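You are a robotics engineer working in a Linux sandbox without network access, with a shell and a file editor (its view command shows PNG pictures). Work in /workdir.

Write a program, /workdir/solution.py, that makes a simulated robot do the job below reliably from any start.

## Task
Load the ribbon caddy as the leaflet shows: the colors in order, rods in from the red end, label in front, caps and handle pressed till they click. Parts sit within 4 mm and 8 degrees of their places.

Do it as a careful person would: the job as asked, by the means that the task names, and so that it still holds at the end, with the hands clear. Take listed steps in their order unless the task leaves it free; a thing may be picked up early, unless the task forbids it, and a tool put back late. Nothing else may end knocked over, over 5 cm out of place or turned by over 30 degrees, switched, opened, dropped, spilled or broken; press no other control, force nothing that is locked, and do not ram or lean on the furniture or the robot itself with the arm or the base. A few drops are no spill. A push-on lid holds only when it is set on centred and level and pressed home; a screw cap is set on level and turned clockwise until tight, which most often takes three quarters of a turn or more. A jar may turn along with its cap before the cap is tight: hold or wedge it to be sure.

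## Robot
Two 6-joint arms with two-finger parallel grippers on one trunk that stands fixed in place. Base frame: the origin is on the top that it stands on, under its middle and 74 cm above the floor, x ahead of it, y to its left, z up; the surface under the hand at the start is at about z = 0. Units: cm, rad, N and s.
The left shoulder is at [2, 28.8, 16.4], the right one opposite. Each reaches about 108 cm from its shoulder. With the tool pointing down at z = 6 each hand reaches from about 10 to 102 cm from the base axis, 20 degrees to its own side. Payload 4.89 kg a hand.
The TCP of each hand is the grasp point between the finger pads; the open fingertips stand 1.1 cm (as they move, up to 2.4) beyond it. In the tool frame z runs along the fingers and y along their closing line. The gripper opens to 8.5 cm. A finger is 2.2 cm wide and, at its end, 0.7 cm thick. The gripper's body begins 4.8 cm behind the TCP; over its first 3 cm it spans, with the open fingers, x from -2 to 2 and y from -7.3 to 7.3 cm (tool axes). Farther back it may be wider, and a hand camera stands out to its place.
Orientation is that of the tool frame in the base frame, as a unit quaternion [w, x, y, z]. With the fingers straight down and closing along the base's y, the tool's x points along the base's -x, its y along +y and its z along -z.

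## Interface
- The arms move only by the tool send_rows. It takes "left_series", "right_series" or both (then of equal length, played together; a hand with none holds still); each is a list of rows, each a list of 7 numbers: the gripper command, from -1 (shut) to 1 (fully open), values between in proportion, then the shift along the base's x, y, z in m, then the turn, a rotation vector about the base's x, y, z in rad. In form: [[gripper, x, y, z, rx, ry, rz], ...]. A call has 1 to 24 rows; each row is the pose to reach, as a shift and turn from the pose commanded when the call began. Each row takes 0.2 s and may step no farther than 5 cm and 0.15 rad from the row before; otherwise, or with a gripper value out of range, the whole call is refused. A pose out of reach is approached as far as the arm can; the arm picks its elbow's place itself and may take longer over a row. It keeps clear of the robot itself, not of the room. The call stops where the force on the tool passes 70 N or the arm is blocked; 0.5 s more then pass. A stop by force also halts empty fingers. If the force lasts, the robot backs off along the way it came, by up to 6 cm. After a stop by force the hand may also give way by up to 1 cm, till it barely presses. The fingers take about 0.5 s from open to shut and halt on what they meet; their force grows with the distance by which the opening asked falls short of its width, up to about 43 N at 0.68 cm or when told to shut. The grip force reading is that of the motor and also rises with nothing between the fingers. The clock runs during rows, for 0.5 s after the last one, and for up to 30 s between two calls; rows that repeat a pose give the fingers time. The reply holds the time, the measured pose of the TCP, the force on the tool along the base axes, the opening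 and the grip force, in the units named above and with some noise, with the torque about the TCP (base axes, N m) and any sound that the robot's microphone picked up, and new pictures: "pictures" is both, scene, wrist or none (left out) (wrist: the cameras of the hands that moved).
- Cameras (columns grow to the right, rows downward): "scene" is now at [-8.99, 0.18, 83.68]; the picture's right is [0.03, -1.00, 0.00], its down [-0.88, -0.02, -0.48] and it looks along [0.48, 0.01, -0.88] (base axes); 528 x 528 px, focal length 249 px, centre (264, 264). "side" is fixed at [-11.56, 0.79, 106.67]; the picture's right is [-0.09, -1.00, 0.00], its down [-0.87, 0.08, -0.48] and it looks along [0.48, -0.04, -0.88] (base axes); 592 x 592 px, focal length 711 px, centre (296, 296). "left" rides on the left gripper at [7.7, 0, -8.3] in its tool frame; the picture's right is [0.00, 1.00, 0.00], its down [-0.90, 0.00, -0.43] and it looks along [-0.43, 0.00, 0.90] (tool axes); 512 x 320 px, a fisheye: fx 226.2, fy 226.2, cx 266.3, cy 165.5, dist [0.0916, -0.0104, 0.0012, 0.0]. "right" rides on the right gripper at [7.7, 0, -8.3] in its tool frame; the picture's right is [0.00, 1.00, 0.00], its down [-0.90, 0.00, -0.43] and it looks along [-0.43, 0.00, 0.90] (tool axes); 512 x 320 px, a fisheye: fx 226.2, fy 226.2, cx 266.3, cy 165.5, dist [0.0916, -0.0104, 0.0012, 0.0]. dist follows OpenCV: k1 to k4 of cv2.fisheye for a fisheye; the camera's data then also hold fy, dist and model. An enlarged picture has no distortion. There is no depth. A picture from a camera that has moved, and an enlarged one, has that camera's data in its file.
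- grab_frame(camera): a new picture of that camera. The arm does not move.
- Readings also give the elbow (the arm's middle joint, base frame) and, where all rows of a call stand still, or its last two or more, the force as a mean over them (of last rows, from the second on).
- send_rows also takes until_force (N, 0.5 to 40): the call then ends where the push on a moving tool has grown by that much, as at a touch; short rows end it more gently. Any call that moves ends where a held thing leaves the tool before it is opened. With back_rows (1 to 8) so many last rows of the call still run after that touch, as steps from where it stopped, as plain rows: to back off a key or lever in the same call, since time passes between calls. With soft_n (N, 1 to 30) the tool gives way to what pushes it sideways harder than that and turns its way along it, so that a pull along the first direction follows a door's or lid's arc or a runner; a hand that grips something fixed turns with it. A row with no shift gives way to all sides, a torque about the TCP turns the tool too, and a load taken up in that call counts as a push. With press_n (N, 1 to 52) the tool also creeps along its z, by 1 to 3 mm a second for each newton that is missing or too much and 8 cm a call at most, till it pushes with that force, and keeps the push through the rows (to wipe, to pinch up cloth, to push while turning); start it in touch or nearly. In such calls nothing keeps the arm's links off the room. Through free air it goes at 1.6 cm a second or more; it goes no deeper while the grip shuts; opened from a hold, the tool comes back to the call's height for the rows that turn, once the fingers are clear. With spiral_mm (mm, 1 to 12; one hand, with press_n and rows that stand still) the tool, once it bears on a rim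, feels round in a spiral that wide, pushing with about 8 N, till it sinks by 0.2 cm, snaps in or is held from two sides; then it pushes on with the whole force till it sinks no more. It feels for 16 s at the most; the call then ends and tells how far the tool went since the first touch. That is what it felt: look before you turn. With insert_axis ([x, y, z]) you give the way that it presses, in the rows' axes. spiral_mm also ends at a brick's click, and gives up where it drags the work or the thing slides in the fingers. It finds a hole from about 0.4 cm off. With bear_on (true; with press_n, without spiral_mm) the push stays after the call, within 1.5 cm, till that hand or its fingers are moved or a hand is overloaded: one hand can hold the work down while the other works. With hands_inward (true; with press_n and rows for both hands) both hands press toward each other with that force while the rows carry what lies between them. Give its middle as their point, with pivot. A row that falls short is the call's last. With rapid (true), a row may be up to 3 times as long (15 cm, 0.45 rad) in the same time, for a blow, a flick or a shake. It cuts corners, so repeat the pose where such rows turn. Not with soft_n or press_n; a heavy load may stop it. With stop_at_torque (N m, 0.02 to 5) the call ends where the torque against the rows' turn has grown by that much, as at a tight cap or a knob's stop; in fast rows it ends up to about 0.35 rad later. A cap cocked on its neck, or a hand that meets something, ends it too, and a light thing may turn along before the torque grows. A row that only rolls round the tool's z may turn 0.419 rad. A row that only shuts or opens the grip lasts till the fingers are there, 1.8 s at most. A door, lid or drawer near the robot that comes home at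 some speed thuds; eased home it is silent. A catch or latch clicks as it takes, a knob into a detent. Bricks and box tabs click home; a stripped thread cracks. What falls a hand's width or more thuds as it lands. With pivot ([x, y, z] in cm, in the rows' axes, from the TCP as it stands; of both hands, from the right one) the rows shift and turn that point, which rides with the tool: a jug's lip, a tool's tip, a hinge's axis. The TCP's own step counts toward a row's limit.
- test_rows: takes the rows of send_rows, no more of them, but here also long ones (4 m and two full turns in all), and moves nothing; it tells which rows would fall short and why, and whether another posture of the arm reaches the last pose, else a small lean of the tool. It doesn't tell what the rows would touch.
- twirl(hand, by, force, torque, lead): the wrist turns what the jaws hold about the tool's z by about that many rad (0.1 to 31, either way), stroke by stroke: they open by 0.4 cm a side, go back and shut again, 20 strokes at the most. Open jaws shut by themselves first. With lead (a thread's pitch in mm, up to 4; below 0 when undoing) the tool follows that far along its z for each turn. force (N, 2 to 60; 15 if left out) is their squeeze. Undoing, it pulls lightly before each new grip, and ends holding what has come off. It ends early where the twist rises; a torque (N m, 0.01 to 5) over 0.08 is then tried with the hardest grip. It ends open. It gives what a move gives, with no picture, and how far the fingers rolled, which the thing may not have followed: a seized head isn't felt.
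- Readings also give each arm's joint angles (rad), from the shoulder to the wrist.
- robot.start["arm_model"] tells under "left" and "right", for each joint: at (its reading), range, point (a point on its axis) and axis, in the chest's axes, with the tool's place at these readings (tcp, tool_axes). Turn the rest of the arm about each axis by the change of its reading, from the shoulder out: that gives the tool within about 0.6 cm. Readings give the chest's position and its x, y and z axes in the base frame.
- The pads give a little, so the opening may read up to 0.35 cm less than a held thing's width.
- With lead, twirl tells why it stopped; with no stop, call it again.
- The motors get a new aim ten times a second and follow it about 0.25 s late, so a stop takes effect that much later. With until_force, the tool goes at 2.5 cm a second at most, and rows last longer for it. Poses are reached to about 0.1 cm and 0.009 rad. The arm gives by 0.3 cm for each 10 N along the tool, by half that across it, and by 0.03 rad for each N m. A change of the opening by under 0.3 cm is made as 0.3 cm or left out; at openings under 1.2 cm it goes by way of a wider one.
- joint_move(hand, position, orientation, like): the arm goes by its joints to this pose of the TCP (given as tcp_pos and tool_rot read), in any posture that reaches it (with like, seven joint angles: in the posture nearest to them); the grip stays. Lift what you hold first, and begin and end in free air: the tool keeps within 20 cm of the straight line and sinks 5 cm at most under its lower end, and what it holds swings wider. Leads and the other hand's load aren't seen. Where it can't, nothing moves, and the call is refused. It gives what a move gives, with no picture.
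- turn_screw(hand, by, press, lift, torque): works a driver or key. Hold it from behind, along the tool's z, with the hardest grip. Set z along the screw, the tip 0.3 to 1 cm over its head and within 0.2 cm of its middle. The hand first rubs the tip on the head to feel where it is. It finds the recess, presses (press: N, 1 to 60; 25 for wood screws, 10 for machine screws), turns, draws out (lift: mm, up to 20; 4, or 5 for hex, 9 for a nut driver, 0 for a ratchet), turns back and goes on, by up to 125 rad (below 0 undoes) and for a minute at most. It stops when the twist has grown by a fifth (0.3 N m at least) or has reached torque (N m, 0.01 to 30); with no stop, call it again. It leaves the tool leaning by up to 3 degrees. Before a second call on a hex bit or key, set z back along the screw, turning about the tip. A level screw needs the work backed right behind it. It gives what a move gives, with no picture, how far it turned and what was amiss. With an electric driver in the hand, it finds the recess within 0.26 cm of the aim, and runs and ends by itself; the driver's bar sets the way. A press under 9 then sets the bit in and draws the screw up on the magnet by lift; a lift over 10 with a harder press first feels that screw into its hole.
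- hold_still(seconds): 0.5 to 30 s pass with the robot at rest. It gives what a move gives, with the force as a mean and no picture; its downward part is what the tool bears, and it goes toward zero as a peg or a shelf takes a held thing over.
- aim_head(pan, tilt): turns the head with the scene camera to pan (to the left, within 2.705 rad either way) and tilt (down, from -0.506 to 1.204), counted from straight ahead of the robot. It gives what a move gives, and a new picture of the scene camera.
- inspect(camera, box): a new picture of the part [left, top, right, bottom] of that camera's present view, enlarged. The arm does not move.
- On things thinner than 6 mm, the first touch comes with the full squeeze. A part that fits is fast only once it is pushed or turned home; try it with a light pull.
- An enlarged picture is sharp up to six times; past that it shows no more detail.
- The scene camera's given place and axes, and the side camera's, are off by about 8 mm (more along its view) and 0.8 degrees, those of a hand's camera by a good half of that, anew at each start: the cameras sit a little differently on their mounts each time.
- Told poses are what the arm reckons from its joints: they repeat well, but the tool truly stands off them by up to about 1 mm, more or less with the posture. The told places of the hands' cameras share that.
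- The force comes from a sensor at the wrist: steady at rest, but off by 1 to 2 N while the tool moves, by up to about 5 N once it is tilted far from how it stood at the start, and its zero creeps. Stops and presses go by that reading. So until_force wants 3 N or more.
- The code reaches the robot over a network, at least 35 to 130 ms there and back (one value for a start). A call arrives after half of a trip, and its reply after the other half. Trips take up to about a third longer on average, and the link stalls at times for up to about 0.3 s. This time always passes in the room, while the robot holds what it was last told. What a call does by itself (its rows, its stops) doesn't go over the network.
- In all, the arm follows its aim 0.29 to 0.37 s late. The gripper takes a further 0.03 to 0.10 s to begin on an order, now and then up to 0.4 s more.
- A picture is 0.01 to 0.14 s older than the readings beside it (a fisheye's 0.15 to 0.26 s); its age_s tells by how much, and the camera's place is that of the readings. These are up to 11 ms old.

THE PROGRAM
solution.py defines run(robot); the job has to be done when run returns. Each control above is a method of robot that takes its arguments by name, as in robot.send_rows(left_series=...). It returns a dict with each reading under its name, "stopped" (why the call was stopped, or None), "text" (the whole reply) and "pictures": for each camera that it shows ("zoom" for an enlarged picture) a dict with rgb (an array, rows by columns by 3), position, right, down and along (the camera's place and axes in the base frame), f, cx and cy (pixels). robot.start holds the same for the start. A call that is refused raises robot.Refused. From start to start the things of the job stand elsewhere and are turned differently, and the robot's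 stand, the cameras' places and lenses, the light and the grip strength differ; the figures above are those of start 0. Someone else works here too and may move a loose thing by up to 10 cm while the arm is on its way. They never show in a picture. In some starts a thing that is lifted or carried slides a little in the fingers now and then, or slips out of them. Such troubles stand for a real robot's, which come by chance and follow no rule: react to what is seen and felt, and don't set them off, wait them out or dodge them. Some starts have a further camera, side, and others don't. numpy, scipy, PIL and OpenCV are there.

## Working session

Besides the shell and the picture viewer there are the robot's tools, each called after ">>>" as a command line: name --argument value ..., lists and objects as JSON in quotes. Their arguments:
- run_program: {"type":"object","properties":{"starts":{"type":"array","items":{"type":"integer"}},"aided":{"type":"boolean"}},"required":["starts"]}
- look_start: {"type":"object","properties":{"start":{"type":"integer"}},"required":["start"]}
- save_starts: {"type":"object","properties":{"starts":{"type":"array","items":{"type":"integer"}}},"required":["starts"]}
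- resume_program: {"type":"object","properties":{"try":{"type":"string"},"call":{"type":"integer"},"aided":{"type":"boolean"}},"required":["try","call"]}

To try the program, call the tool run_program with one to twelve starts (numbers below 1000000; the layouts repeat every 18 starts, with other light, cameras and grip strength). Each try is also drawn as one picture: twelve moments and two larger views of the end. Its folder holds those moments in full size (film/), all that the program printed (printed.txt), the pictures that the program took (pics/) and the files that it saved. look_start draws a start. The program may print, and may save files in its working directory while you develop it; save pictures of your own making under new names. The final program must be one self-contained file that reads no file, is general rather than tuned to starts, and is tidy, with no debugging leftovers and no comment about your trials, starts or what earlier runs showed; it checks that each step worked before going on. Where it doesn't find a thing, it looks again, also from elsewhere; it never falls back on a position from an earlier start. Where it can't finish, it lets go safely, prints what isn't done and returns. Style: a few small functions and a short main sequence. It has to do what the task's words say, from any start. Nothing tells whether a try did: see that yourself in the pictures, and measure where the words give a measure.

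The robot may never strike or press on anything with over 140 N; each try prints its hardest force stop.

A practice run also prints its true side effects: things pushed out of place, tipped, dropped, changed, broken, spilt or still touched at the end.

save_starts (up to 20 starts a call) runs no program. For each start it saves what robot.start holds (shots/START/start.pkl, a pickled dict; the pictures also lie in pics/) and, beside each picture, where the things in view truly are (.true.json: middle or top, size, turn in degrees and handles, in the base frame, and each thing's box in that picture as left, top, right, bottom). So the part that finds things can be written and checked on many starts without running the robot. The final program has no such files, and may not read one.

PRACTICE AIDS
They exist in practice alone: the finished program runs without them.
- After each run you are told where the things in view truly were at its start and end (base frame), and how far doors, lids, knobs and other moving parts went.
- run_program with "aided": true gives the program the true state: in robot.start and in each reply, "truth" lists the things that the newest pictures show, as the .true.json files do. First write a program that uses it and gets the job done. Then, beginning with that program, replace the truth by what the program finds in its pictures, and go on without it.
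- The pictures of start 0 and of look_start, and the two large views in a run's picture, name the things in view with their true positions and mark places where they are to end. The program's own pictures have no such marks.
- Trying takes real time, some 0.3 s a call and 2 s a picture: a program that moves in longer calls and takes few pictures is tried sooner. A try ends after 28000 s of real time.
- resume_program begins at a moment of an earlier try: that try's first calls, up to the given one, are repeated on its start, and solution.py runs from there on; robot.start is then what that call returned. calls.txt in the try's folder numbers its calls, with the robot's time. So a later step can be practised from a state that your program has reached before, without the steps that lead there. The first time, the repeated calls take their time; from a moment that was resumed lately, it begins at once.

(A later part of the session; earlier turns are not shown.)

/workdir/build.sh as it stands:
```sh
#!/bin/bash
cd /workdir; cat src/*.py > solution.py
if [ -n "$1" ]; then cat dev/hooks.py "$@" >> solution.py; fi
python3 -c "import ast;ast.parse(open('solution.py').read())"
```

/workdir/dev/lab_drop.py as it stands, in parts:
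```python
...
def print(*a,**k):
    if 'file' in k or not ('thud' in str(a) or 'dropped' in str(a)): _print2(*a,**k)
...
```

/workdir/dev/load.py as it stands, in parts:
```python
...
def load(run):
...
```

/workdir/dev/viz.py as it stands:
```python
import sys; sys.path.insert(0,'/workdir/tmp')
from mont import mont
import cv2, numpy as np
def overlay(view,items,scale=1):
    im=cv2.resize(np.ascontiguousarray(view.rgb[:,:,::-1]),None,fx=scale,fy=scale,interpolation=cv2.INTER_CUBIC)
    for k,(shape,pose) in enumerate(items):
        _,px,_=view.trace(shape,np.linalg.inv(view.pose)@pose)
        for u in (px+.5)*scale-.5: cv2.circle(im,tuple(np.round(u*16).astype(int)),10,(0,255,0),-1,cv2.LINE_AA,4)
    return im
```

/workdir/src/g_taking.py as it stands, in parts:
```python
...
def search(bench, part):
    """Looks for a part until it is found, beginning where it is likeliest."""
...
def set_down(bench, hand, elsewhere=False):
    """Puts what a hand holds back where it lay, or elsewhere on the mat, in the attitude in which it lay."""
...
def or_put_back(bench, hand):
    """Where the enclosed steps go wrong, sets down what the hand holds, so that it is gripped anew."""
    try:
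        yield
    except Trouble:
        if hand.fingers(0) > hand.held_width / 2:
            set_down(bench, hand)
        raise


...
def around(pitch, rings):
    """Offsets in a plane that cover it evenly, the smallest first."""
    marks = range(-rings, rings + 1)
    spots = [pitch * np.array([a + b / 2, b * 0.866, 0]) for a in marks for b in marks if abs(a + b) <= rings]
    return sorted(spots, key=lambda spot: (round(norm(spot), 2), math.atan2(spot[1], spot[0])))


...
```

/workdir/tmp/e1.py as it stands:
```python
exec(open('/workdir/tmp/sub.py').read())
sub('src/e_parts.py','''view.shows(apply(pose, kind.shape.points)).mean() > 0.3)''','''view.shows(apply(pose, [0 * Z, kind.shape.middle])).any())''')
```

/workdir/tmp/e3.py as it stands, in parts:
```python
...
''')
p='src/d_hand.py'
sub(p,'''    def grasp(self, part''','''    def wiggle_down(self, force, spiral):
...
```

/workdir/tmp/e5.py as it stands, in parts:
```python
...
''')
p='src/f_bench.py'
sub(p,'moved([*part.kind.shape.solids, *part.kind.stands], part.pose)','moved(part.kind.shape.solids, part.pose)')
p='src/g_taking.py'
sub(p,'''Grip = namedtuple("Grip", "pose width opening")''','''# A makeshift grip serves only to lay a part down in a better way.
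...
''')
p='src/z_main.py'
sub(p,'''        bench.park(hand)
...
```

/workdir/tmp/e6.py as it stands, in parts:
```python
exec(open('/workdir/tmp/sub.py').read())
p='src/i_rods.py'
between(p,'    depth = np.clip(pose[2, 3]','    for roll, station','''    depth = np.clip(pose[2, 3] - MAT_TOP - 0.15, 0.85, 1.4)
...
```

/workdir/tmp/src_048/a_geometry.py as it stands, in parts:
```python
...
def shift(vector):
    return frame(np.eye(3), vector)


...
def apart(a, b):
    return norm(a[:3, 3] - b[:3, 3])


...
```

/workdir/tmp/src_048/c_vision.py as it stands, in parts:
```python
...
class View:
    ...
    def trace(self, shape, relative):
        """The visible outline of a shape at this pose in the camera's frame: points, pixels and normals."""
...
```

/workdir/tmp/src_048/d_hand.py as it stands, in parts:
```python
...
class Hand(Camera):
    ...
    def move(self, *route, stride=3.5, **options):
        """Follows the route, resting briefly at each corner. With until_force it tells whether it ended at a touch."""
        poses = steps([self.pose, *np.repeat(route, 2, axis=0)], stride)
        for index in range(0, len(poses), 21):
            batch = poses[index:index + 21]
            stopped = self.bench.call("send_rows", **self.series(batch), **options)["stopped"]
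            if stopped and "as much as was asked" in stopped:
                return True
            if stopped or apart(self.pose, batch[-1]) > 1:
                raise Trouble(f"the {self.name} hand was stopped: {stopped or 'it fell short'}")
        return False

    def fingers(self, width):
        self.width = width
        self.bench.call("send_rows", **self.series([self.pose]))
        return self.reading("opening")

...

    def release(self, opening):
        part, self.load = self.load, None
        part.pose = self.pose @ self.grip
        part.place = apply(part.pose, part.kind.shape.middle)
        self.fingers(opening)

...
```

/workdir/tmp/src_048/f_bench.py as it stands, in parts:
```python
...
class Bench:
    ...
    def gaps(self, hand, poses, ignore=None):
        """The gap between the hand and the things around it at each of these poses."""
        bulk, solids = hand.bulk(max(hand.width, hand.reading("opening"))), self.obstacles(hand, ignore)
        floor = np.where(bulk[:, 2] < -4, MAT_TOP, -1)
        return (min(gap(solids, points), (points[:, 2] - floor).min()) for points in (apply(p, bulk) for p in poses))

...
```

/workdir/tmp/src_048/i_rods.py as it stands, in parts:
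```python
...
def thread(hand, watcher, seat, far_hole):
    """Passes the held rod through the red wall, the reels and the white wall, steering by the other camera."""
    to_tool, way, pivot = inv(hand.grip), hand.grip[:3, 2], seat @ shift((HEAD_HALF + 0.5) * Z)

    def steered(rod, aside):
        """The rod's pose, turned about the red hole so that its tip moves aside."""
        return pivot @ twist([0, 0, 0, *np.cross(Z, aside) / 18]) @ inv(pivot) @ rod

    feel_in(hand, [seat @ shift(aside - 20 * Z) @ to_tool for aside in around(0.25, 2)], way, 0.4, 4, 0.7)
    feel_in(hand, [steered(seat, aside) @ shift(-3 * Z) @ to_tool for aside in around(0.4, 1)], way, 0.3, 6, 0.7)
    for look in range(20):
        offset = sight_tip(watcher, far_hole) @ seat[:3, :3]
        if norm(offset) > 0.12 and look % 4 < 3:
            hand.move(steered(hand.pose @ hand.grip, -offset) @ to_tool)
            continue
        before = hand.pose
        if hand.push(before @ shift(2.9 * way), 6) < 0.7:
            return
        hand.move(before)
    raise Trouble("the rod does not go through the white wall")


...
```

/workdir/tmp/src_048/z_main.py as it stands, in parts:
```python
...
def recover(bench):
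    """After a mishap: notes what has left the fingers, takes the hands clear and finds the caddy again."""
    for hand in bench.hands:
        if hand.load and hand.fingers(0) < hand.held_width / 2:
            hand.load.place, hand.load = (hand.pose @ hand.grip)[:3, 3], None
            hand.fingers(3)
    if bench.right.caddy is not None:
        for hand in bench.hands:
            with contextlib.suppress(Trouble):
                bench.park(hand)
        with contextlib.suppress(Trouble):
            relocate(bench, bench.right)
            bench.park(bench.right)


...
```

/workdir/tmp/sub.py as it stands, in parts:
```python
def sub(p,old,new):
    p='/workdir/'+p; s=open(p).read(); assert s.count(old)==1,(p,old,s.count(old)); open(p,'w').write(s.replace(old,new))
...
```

View /workdir/tmp/a.png

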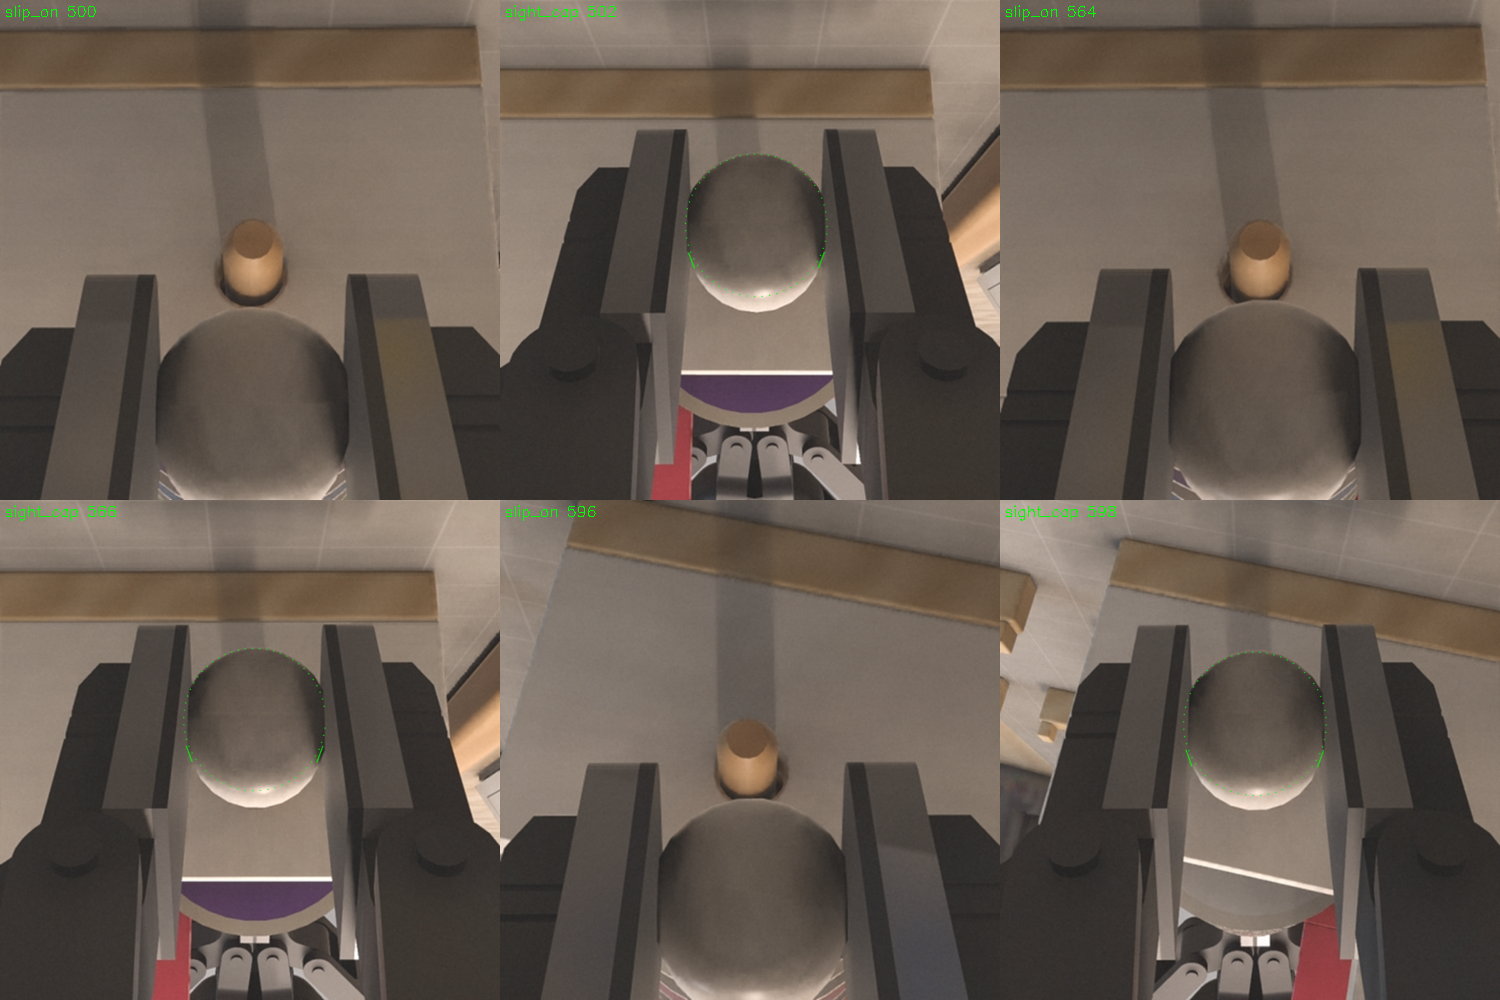

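```bash
cd /workdir; export OMP_NUM_THREADS=1 OPENBLAS_NUM_THREADS=1; cp -r src tmp/src_049; cat > tmp/e7.py <<'EOF'
exec(open('/workdir/tmp/sub.py').read())
sub('src/i_rods.py','''seat @ shift(aside - 20 * Z) @ to_tool for aside in around(0.25, 2)], way, 0.4, 4, 0.7)''',
'''seat @ shift(aside - 19.6 * Z) @ to_tool for aside in around(0.25, 2)], way, 0.3, 4, 0.7)''')
sub('src/f_bench.py','MAT_TOP, -1)','MAT_TOP, -1.5)')
sub('src/d_hand.py','''            if stopped or apart(self.pose, batch[-1]) > 1:
''','''            if stopped or apart(self.pose, batch[-1]) > 1:
                self.check_hold()
''')
sub('src/d_hand.py','''    def release(self, opening):
''','''    def check_hold(self):
        """Feels whether the load is still between the fingers; if not, notes where to look for it."""
        if self.load and self.fingers(0) < self.held_width / 2:
            self.load.place, self.load = (self.pose @ self.grip)[:3, 3], None
            self.fingers(3)

    def release(self, opening):
''')
sub('src/z_main.py','''        if hand.load and hand.fingers(0) < hand.held_width / 2:
            hand.load.place, hand.load = (hand.pose @ hand.grip)[:3, 3], None
            hand.fingers(3)
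''','''        hand.check_hold()
''')
sub('src/g_taking.py','''        if hand.fingers(0) > hand.held_width / 2:
            set_down(bench, hand)
''','''        hand.check_hold()
        if hand.load:
            set_down(bench, hand)
''')
EOF
python tmp/e7.py; grep -n "\.load" src/*.py | cut -c1-170
```

```text
src/d_hand.py:116:        self.load, self.grip, self.held_width, self.picked_at = None, SAME, 0, None
src/d_hand.py:136:        return skin(gripper(width) + (moved(self.load.kind.bare.solids, self.grip) if self.load else []))
src/d_hand.py:198:        self.load, self.grip, self.held_width, part.pose = part, inv(self.pose) @ pose, width, None
src/d_hand.py:203:        if self.load and self.fingers(0) < self.held_width / 2:
src/d_hand.py:204:            self.load.place, self.load = (self.pose @ self.grip)[:3, 3], None
src/d_hand.py:208:        part, self.load = self.load, None
src/f_bench.py:29:        return next((hand for hand in self.hands if hand.load is part), None)
src/g_taking.py:118:    middle = apply(hand.picked_at @ hand.grip, hand.load.kind.shape.middle)
src/g_taking.py:135:        raise NoWay(f"there is no room to lay the {hand.load.name} down")
src/g_taking.py:146:        if hand.load:
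src/g_taking.py:158:            raise Trouble(f"the {taker.name} hand met something on its way to the {giver.load.name}")
src/g_taking.py:159:        taker.grasp(giver.load, giver.pose @ giver.grip, grip.width)
src/g_taking.py:163:    giver.load = None
src/g_taking.py:171:    shape, guess = hand.load.kind.bare, hand.pose @ hand.grip
src/g_taking.py:172:    view = hand.look(guess[:3, 3], hand.load.kind.span * 0.7)
src/g_taking.py:183:        raise Trouble(f"the {hand.load.name} is not clear in the {hand.name} hand")
src/g_taking.py:201:    raise Trouble(f"the {hand.load.name} does not go in")
src/k_top.py:34:    taker.load.upside_down = False
src/z_main.py:62:            if hand.load:
src/z_main.py:65:            if hand.load:
```

```bash
cd /workdir; for f in runs/04[568]_start*/printed.txt; do grep -H "Trying again\|Stopped\|Not done" $f | sed 's/runs\///; s/\/printed.txt//' | cut -c1-150; done; echo; grep -l "left the tool" runs/*/printed.txt | wc -l; grep -h "Trying again.*left the tool" runs/0[34]*/printed.txt | awk '{print $1,$2}' | sed 's/\[.*//' | sort | uniq -c
```

```text
045_start199:yellow reel [113] Trying again: the left hand met something on its way to the yellow reel.
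045_start200:blue reel [176] Trying again: the left hand was stopped: stopped in row 9 (left hand): the held thing left the tool; the commanded pose i
045_start200:purple reel [228] Trying again: the right hand missed the purple reel.
045_start200:purple reel [276] Trying again: the purple reel does not go in.
045_start200:pink reel [415] Trying again: the right hand was stopped: stopped in row 21 (right hand): the held thing left the tool; the commanded pos
045_start201:black reel [96] Trying again: the left hand finds no free way.
045_start204:blue reel [203] Trying again: the blue reel does not go in.
045_start204:brown reel [251] Trying again: there is no free way to grip the brown reel.
045_start206:purple reel [199] Trying again: the right hand met something on its way to the purple reel.
045_start208:purple reel [198] Trying again: the right hand met something on its way to the purple reel.
046_start210:yellow reel [124] Trying again: the right hand finds no free way.
046_start214:yellow reel [124] Trying again: the right hand finds no free way.
046_start240:brown reel [218] Trying again: there is no free way to grip the brown reel.
046_start240:cap1 [503] Trying again: the left hand was stopped: stopped in row 21 (left hand): the held thing left the tool; the commanded pose is no
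046_start240:cap1 [526] Trying again: there is no free way to grip the cap.
046_start240:cap1 [541] Trying again: there is no free way to grip the cap.
046_start240:cap1 [556] Trying again: there is no free way to grip the cap.
046_start240:cap1 [571] Trying again: there is no free way to grip the cap.
046_start240:cap1 [586] Trying again: there is no free way to grip the cap.
046_start240:cap1 [595] Stopped: a step failed six times. Not done: cap, handle, label.
046_start265:black reel [89] Trying again: the right hand was stopped: stopped in row 6 (right hand): the held thing left the tool; the commanded pose
046_start265:green reel [185] Trying again: the left hand finds no free way.
048_start302:rod1 [453] Trying again: the rod does not go in.
048_start303:yellow reel [116] Trying again: the left hand missed the yellow reel.
048_start304:orange reel [261] Trying again: the right hand missed the orange reel.
048_start304:handle [607] Trying again: the right hand was stopped: stopped in row 3 (right hand): the held thing left the tool; the commanded pose is
048_start305:green reel [147] Trying again: the right hand was stopped: stopped in row 10 (right hand): the held thing left the tool; the commanded po
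048_start305:handle [587] Trying again: the right hand was stopped: stopped in row 11 (right hand): the held thing left the tool; the commanded pose i
048_start305:handle [619] Trying again: the right hand finds no free way.
048_start305:handle [635] Trying again: the right hand finds no free way.
048_start305:handle [661] Trying again: the left hand missed the handle.
048_start306:yellow reel [116] Trying again: the left hand missed the yellow reel.
048_start306:rod1 [460] Trying again: the right hand was stopped: it fell short.
048_start309:cap0 [461] Trying again: the left hand was stopped: stopped in row 10 (left hand): the held thing left the tool; the commanded pose is no
048_start310:cap0 [537] Trying again: the cap does not go in.
048_start312:brown reel [221] Trying again: there is no free way to grip the brown reel.
048_start312:rod0 [461] Trying again: the rod does not go in.
048_start312:cap0 [572] Trying again: the left hand was stopped: stopped in row 17 (left hand): the held thing left the tool; the commanded pose is no
048_start312:cap1 [654] Trying again: the left hand was stopped: stopped in row 21 (left hand): the held thing left the tool; the commanded pose is no
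048_start312:cap1 [688] Trying again: the cap is not clear from close by.
048_start312:cap1 [718] Trying again: the cap is not clear from close by.
048_start312:cap1 [748] Trying again: the cap is not clear from close by.
048_start312:cap1 [778] Trying again: the cap is not clear from close by.
048_start312:cap1 [808] Trying again: the cap is not clear from close by.
048_start312:cap1 [817] Stopped: a step failed six times. Not done: cap, handle, label.

13
      1 black reel
      2 blue reel
      3 cap0 
      3 cap1 
      1 green reel
      3 handle 
      1 orange reel
      3 pink reel
```

```bash
cd /workdir; cat dev/lab_drop.py; cat dev/lab1.py | head -60; cat dev/dry.py | head -50
```

```text
# every kind of part is let fall once, somewhere along its carry
_move=Hand.move; _TODO={'rod':1,'cap':1,'handle':1,'label':1}; _RNG=[None]
def _move2(self,*route,**k):
    if self.load and _TODO.get(self.load.name) and not k and sum(apart(a,b) for a,b in itertools.pairwise([self.pose,*route]))>12 and _RNG[0].random()<(.6 if self.load.name!='label' else 1):
        _TODO[self.load.name]-=1; poses=steps([self.pose,*route],2); n=int(_RNG[0].uniform(0.05,.8)*len(poses))
        _move(self,*poses[:n+1:2]); print('let fall',self.load.name,apply(inv(self.caddy),(self.pose@self.grip)[:3,3]).round()); self.fingers(4); self.bench.call('hold_still',seconds=1)
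        raise Trouble('dropped')
    return _move(self,*route,**k)
Hand.move=_move2
_persist2=persist
def persist(b,step,*a):
    if a and a[1][0].name=='label':
        try: _mark(b,'label'); step(b,*a)
        except Trouble: recover(b); survey(b,b.label.place*(1,1,0)+2*Z,[LABELS])
        return
    try: _persist2(b,step,*a)
    except Trouble as e: print('GAVE UP'); withdraw(b)
_print2=print
def print(*a,**k):
    if 'file' in k or not ('thud' in str(a) or 'dropped' in str(a)): _print2(*a,**k)
_run2=run
def run(robot):
    _RNG[0]=np.random.default_rng(int(1e4*abs(sum(robot.start['pictures']['scene']['position']))))
    _run2(robot)

_pr=press
def press(b,ways,limit):
    h=next(iter(ways)); z=h.pose[2,3]; _pr(b,ways,limit); _t('press',limit,'dz %.2f'%(h.pose[2,3]-z),'z %.2f'%(h.pose@h.grip)[2,3],h.reading('moment'))
def run(robot):
    b=_bench(robot,_RUN,'handle'); _B[0]=b
    try:
        if _DROPPED: b.handle.place=np.array(_DROPPED)
        persist(b,seat_one,seat_handle,[b.handle]); withdraw(b)
    finally: _mark(b,'end'); _save(b,robot)
# dry run of the whole job on the kinematic stand-in; vision is replaced by the model
exec(open('/workdir/dev/load.py').read()); exec(open('/workdir/dev/fake.py').read())
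import time
Fake.Refused=KeyError
def reelpose(t,c):
    P=shift(t['centre'])
    if t['tilt']>3:
        l=np.subtract(t['centre'],c[:3,3]); d=np.array([np.sign(l[0])*(l[0]<-15 or l[0]>10.5),np.sign(l[1])*(abs(l[1])>29),0.]); d=unit(d+[0,1e-3*l[1],0]); P=P@turn(np.cross(Z,d),t['tilt'])
    return P
def setup(k):
    b,T=fake_bench(k)
    for r in b.reels:
        t=[t for t in T if t['name'].startswith(r.name.split()[0]+' satin')]
        if t: r.pose=reelpose(t[0],b.caddy)
    for p,t in zip(b.rods,[t for t in T if 'headed' in t['name']]): p.pose=shift(t['centre'])@ALONG_ROW@shift(-10.4*Z)
    for p,t in zip(b.caps,[t for t in T if 'cap' in t['name'].split()]): p.pose=shift(t['centre'])
    for t in T:
        if 'label' in t['name']: b.label.pose=shift(t['centre'])
        if 'handle' in t['name']: b.handle.pose=shift(t['centre'])@(turn(Z,t['yaw']+90) if t['tilt']<45 else turn(Z,-3)@turn(Y,90))
    for p in b.parts:
        if p.pose is not None: p.place=apply(p.pose,p.kind.shape.middle)
    b.hpose=b.handle.pose
    for h in b.hands: b.park(h)
    return b,T
examine=lambda *a:True
check_load=lambda *a,**k:None
sight_cap=lambda *a:None
caddy_moved=lambda h:False
def check_seat(hand,part,shape,seat,*a): part.pose,part.seated=seat,True
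Camera.look=lambda *a,**k:None
def relocate(b,h): b.regard(h,apply(b.caddy,4*Z),28,30,[])
locate=lambda shape,view,guess,*a,**k:Fit(guess,1)
sight_rod=lambda h:h.caddy
sight_tip=lambda *a:0*Z
def press(b,*a): b.clicks+=1
_wd=Hand.wiggle_down
def wd(s,*a): _wd(s,*a); s.bench.clicks+=1
Hand.wiggle_down=wd
def search(b,p):
    if p.name=='handle': p.pose=b.hpose; return
    if p.name!='rod': raise Trouble('lost '+p.name)
_rel=Hand.release
def rel(s,o):
    p=s.load; _rel(s,o)
    if p.name=='handle': s.bench.hpose=p.pose
Hand.release=rel
_grasp=Hand.grasp
def grasp(s,part,pose,width):
    s.tmp=1.4 if part.name=='handle' and abs((inv(s.pose)@pose)[1,0])<.7 else width; s.hold=True; _grasp(s,part,pose,width); s.hold=False
Hand.grasp=grasp
```

```bash
cd /workdir; python - <<'EOF'
import glob,re,os
for f in sorted(glob.glob('/workdir/runs/0*_start*/trace.txt')):
    L=open(f).read().split('\n'); d=os.path.dirname(f)
    try: T={int(l.split()[0]):float(l.split()[1]) for l in open(d+'/calls.txt') if l.split() and l.split()[0].isdigit()}
    except Exception as e: T={}
    step=''
    for i,l in enumerate(L):
        if '== ' in l: step=l.split('== ')[1].split(' call')[0]
        if 'stopped stopped' in l and 'left the tool' in l:
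            n=int(l[1:l.index(']')]); hand=re.search(r'\((\w+) hand',l).group(1)
            prev=[m for m in L[:i] if 'shut '+hand in m]
            g=[m for m in L[:i] if re.search('push '+hand+' (take|pass_on)',m)]
            if not g: continue
            k=int(g[-1][1:g[-1].index(']')])
            print(d.split('/')[-1],step,hand,g[-1].split()[3],prev[-1].split()[3] if prev else '', 'calls',n-k,'dt %.1f'%(T.get(n,0)-T.get(k+2,0)),re.search(r'row \d+',l).group(0))
EOF
```

```text
034_start14 blue reel left take  calls 5 dt 3.4 row 7
038_start40 pink reel left pass_on 1.81 calls 5 dt 3.1 row 5
038_start48 orange reel left pass_on 1.8 calls 5 dt 3.4 row 6
038_start50 cap0 left take 2.0 calls 8 dt 11.4 row 21
038_start54 pink reel left pass_on 1.81 calls 5 dt 2.8 row 4
038_start54 handle right take 1.59 calls 6 dt 4.0 row 5
042_start115 cap1 left take 2.0 calls 8 dt 7.9 row 10
042_start115 label right take 0.2 calls 3 dt 1.0 row 3
045_start200 blue reel left take 4.97 calls 5 dt 3.6 row 9
045_start200 pink reel right take 5.01 calls 5 dt 6.5 row 21
046_start240 cap1 left take 1.99 calls 8 dt 10.4 row 21
046_start265 black reel right take 5.0 calls 5 dt 3.3 row 6
048_start304 handle right take 1.6 calls 3 dt 1.3 row 3
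048_start305 green reel right take 4.99 calls 6 dt 9.0 row 10
048_start305 handle right take 1.6 calls 6 dt 5.0 row 11
048_start305 handle right take 1.6 calls 30 dt 39.2 row 14
048_start309 cap0 left take 2.0 calls 8 dt 9.0 row 10
048_start312 cap0 left take 2.02 calls 8 dt 10.4 row 17
048_start312 cap1 left take 2.02 calls 8 dt 11.1 row 21
```

```bash
cd /workdir; cat runs/042_start115/printed.txt | cut -c1-170; tail -30 runs/042_start115/trace.txt | cut -c1-120; for r in 038_start40 038_start48 038_start54; do echo $r; cut -c1-120 runs/$r/printed.txt | head -12; done
```

```text
yellow reel [116] Trying again: the left hand missed the yellow reel.
rod0 [406] let fall rod [  1. -29.  15.]
cap0 [578] let fall cap [ 2. 14. 11.]
cap1 [677]   [677] stopped stopped in row 10 (left hand): the held thing left the tool; the commanded pose is now the measured one
cap1 [678] Trying again: the left hand was stopped: stopped in row 10 (left hand): the held thing left the tool; the commanded pose is now the measured one.
handle [747] let fall handle [10. -2. 10.]
label [834]   [834] stopped stopped in row 3 (right hand): the held thing left the tool; the commanded pose is now the measured one
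clicks 3
[715] push left feel_in left 0.00 F [-1.  0.  1.]
[720]   [720] sound [('heard', 'snap')]
[724] == handle call 724 t 1277
[729] caddy 0.79 [-0.02  0.01 -0.  ] -0.00
[741] push right take left 0.03 F [-0.7 -1.   0.7]
[743] shut right 1.64 34.7
[745] shut right 1.64 35.2
[747] let fall handle [10. -2. 10.]
[750] shut right 0.0 27.7
[758] caddy 0.79 [ 0.01  0.01 -0.  ] -0.01
[765] caddy 0.80 [ 0.01 -0.01 -0.  ] 0.01
[777] push right take left 0.01 F [-0.4 -1.   1.2]
[779] shut right 1.64 35.5
[781] shut right 1.64 34.8
[784] push right set_down left 1.06 F [-0.5 -0.8  2.1]
[798] push right take left 0.01 F [-0.4 -1.1  1.6]
[800] shut right 1.6 34.3
[802] shut right 1.6 34.6
[807] load right moved [-0.04  0.02  0.13] [ 0.18  1.84 -0.15] at [-0.01  0.02  2.01]
[809] push right feel_in left 0.01 F [ 0.1 -0.7 -0.2]
[817]   [817] sound [('heard', 'snap')]
[820] == label call 820 t 1443
[825] caddy 0.28 [ 0.07 -0.19 -0.  ] -0.36
[825] caddy 0.75 [ 0.01 -0.    0.  ] -0.01
[831] push right take left 0.05 F [-0.2 -0.5  0.6]
[833] shut right 0.2 28.6
[834]   [834] stopped stopped in row 3 (right hand): the held thing left the tool; the commanded pose is now the measure
[835] shut right 0.0 27.8
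[843] caddy 0.74 [ 0.01  0.01 -0.  ] 0.03
[852] == end call 852 t 1489
038_start40
pink reel [375]   [375] sound [('heard', 'thud')]
pink reel [375]   [375] stopped stopped in row 5 (left hand): the held thing left the tool; the commanded pose is now th
pink reel [375] Trying again: the left hand was stopped: stopped in row 5 (left hand): the held thing left the tool; the
label [654]   [654] stopped stopped in row 3 (right hand): it sank and bears again, or is held from two sides; the comma
clicks 3
038_start48
blue reel [165] Trying again: the left hand met something on its way to the blue reel.
blue reel [196] Trying again: the right hand finds no free way.
orange reel [297]   [297] sound [('heard', 'thud')]
orange reel [297]   [297] stopped stopped in row 6 (left hand): the held thing left the tool; the commanded pose is now 
orange reel [297] Trying again: the left hand was stopped: stopped in row 6 (left hand): the held thing left the tool; t
clicks 3
038_start54
yellow reel [108]   [108] stopped stopped in row 1 (left hand): the force on the tool passed its limit at 70 N (the read
yellow reel [110] Trying again: the left hand missed the yellow reel.
pink reel [339]   [339] sound [('heard', 'thud')]
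pink reel [339]   [339] stopped stopped in row 4 (left hand): the held thing left the tool; the commanded pose is now th
pink reel [339] Trying again: the left hand was stopped: stopped in row 4 (left hand): the held thing left the tool; the
cap1 [521] Trying again: the left hand met something on its way to the cap.
handle [585]   [585] stopped stopped in row 5 (right hand): the held thing left the tool; the commanded pose is now the 
handle [585] Trying again: the right hand was stopped: stopped in row 5 (right hand): the held thing left the tool; the 
handle [660] Trying again: the handle is nowhere to be seen.
handle [733] Trying again: the handle is nowhere to be seen.
handle [834] Not done: the handle is in, but it did not click.
clicks 2
```

```bash
cd /workdir; export OMP_NUM_THREADS=1 OPENBLAS_NUM_THREADS=1; python - <<'EOF'
exec(open('/workdir/dev/load.py').read())
ims=[]
for f in sorted(glob.glob('/workdir/runs/04[1-4]_start*/log.pkl')):
    run=f.split('/')[-2]
    t=open(f.replace('log.pkl','trace.txt')).read()
    if 'let fall label' not in t and run!='042_start115': continue
    L=load(run); d=L['views'][-1]
    tr=[x for x in (L['truth'] or []) if 'label' in x['name']]
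    print(run,d['tag'],[l for l in t.split('\n') if 'let fall label' in l],[(x['centre'],x['tilt'],x['yaw']) for x in tr])
    im=cv2.resize(np.ascontiguousarray(d['rgb'][:,:,::-1]),(400,400),interpolation=cv2.INTER_AREA); cv2.putText(im,run,(4,16),0,.5,(0,255,0),1); ims.append(im)
ims=ims[-16:]
while len(ims)%4: ims.append(ims[0]*0)
cv2.imwrite('tmp/a.png',np.vstack([np.hstack(ims[k:k+4]) for k in range(0,len(ims),4)]))
EOF
```

```text
042_start108 regard ['[698] let fall label [-10. -14.  14.]'] [([18.8, -15.5, 3.5], 27, -90.0)]
042_start109 regard ['[717] let fall label [-8.  0. 12.]'] [([27.3, 2.1, 3.8], 27, -90.0)]
042_start110 regard ['[958] let fall label [-8. -2.  7.]'] [([26.6, -0.1, 2.5], 0, -87.0)]
042_start111 regard ['[906] let fall label [-10. -13.  14.]'] [([23.9, -10.6, 3.5], 28, -90.0)]
042_start112 regard ['[748] let fall label [-8. -2. 14.]'] [([21.2, 0.3, 4.1], 0, -90.0)]
042_start113 regard ['[700] let fall label [-8. -2. 14.]'] [([26.4, 0.4, 4.1], 0, -90.0)]
042_start114 regard ['[707] let fall label [-12. -17.   9.]'] [([21.1, -5.2, 1.8], 121, -90.0)]
042_start115 regard [] [([23.0, -15.1, 2.8], 0, -91.0)]
```

View /workdir/tmp/a.png

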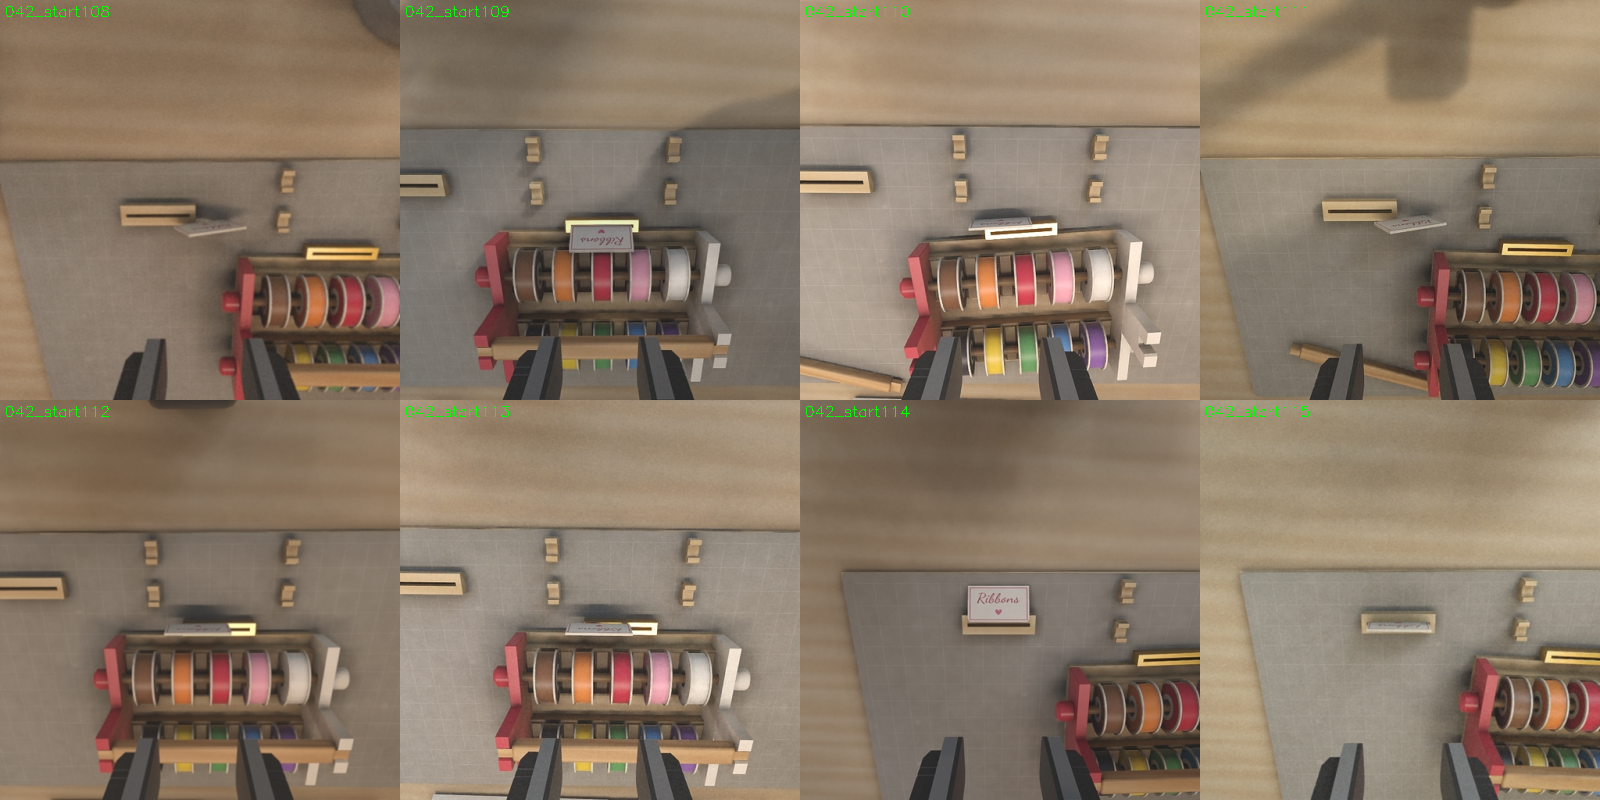

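```bash
cd /workdir; export OMP_NUM_THREADS=1 OPENBLAS_NUM_THREADS=1; nproc; tail -25 dev/dry.py; (time (seq 0 17 | xargs -P 6 -I{} sh -c 'timeout 500 python dev/dry.py {} 2>&1 | tail -3 | cut -c1-200')) 2>&1 | tail -60
```

```text
1
_f=Hand.fingers
Hand.fingers=lambda s,w:_f(s,s.tmp if w==0 and (s.load or getattr(s,'hold',0)) else w)
_sd=set_down
def set_down(b,h,**k):
    print('   set down',h.load.name); h.push=lambda g,*a:h.move(shift(-3*Z)@h.pose); _sd(b,h,**k); del h.push
def job(b):
    if os.environ.get('LATE'):
        for i,r in enumerate(b.reels): r.pose,r.seated=b.caddy@shift([ROW_X if i<5 else -ROW_X,(i%5-2)*3.3,ROD_Z])@ALONG_ROW,True
    todo=[(seat_reel,r) for r in b.reels]+[(seat_rod,r) for r in sorted(b.rods,key=lambda r:-r.place[0])]+[(seat_cap,c) for c in b.caps]+[(seat_handle,b.handle),(seat_label,b.label)]
    for step,p in todo:
        if p.seated: continue
        if p.pose is None: print('   missing',p.name); p.pose=shift(-50*Z); p.seated=True; continue
        at=p.pose[:2,3].round(1); t0=time.time()
        for n in range(2):
            try: step(b,p); break
            except Trouble as e:
                import traceback; print('  ',p.name,at,'FAIL',e,[f.name for f in traceback.extract_tb(e.__traceback__)][1:])
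        else:
            p.pose=shift(-50*Z); p.seated=True
            for h in b.hands:
                h.load=None; h.lift(10)
        if time.time()-t0>8: print('  ',p.name,at,'%.0fs'%(time.time()-t0))
if __name__=='__main__':
  for k in map(int,sys.argv[1:]):
    b,T=setup(k); t0=time.time(); print('layout',k,b.caddy[:2,3]); job(b)
   yellow reel [42.  18.8] 9s
   green reel [ 17.8 -20.1] 9s
   set down handle
   yellow reel [33.6 19. ] 10s
   purple reel [ 26.  -14.3] 8s
   set down handle
layout 3 [34.4   2.35]
   yellow reel [42.  18.8] 10s
   set down handle
   yellow reel [42.  18.8] 9s
   brown reel [19.8 35.2] 14s
   set down handle
   purple reel [ 28.  -19.7] 9s
   white reel [14.7 28.5] 13s
   set down handle
   red reel [25.6 35.9] 19s
   pink reel [ 17.6 -16.7] 34s
   set down handle
   purple reel [ 33.  -14.7] 11s
   rod [23.6 -8.3] 8s
   set down handle
   brown reel [18.  31.1] 11s
   orange reel [ 16.5 -16. ] 8s
   set down handle
   purple reel [31.5 -8.6] 9s
   brown reel [19.9 41.8] 24s
   set down handle
   orange reel [ 32.5 -24.7] 8s
   pink reel [ 16.6 -29.7] 8s
   set down handle
   orange reel [ 16.9 -22.5] 9s
   red reel [23.6 34. ] 9s
   set down handle
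   rod [20.  -8.3] 10s
   set down handle
   handle [44.7  2.3] 9s
   white reel [26.3 36.3] 9s
   rod [23.6 -8.3] 9s
   set down handle
   red reel [40.9 33.8] 8s
   white reel [32.  32.8] 10s
   set down handle
   white reel [34.2 29.8] 9s
   rod [23.6 -8.3] 9s
   set down handle
   orange reel [ 48.1 -27. ] 9s
   red reel [43.7 31.6] 11s
   set down handle
   green reel [ 22.4 -30.5] 19s
   blue reel [30.8 21. ] 8s
   set down handle
   purple reel [ 33.  -24.7] 11s
   brown reel [17.  25.6] 80s
   set down handle

real	6m8.088s
user	12m6.414s
sys	0m1.198s
```

```bash
cd /workdir; ./build.sh dev/full.py; python -c "import solution"
```

```text
(no output)
```

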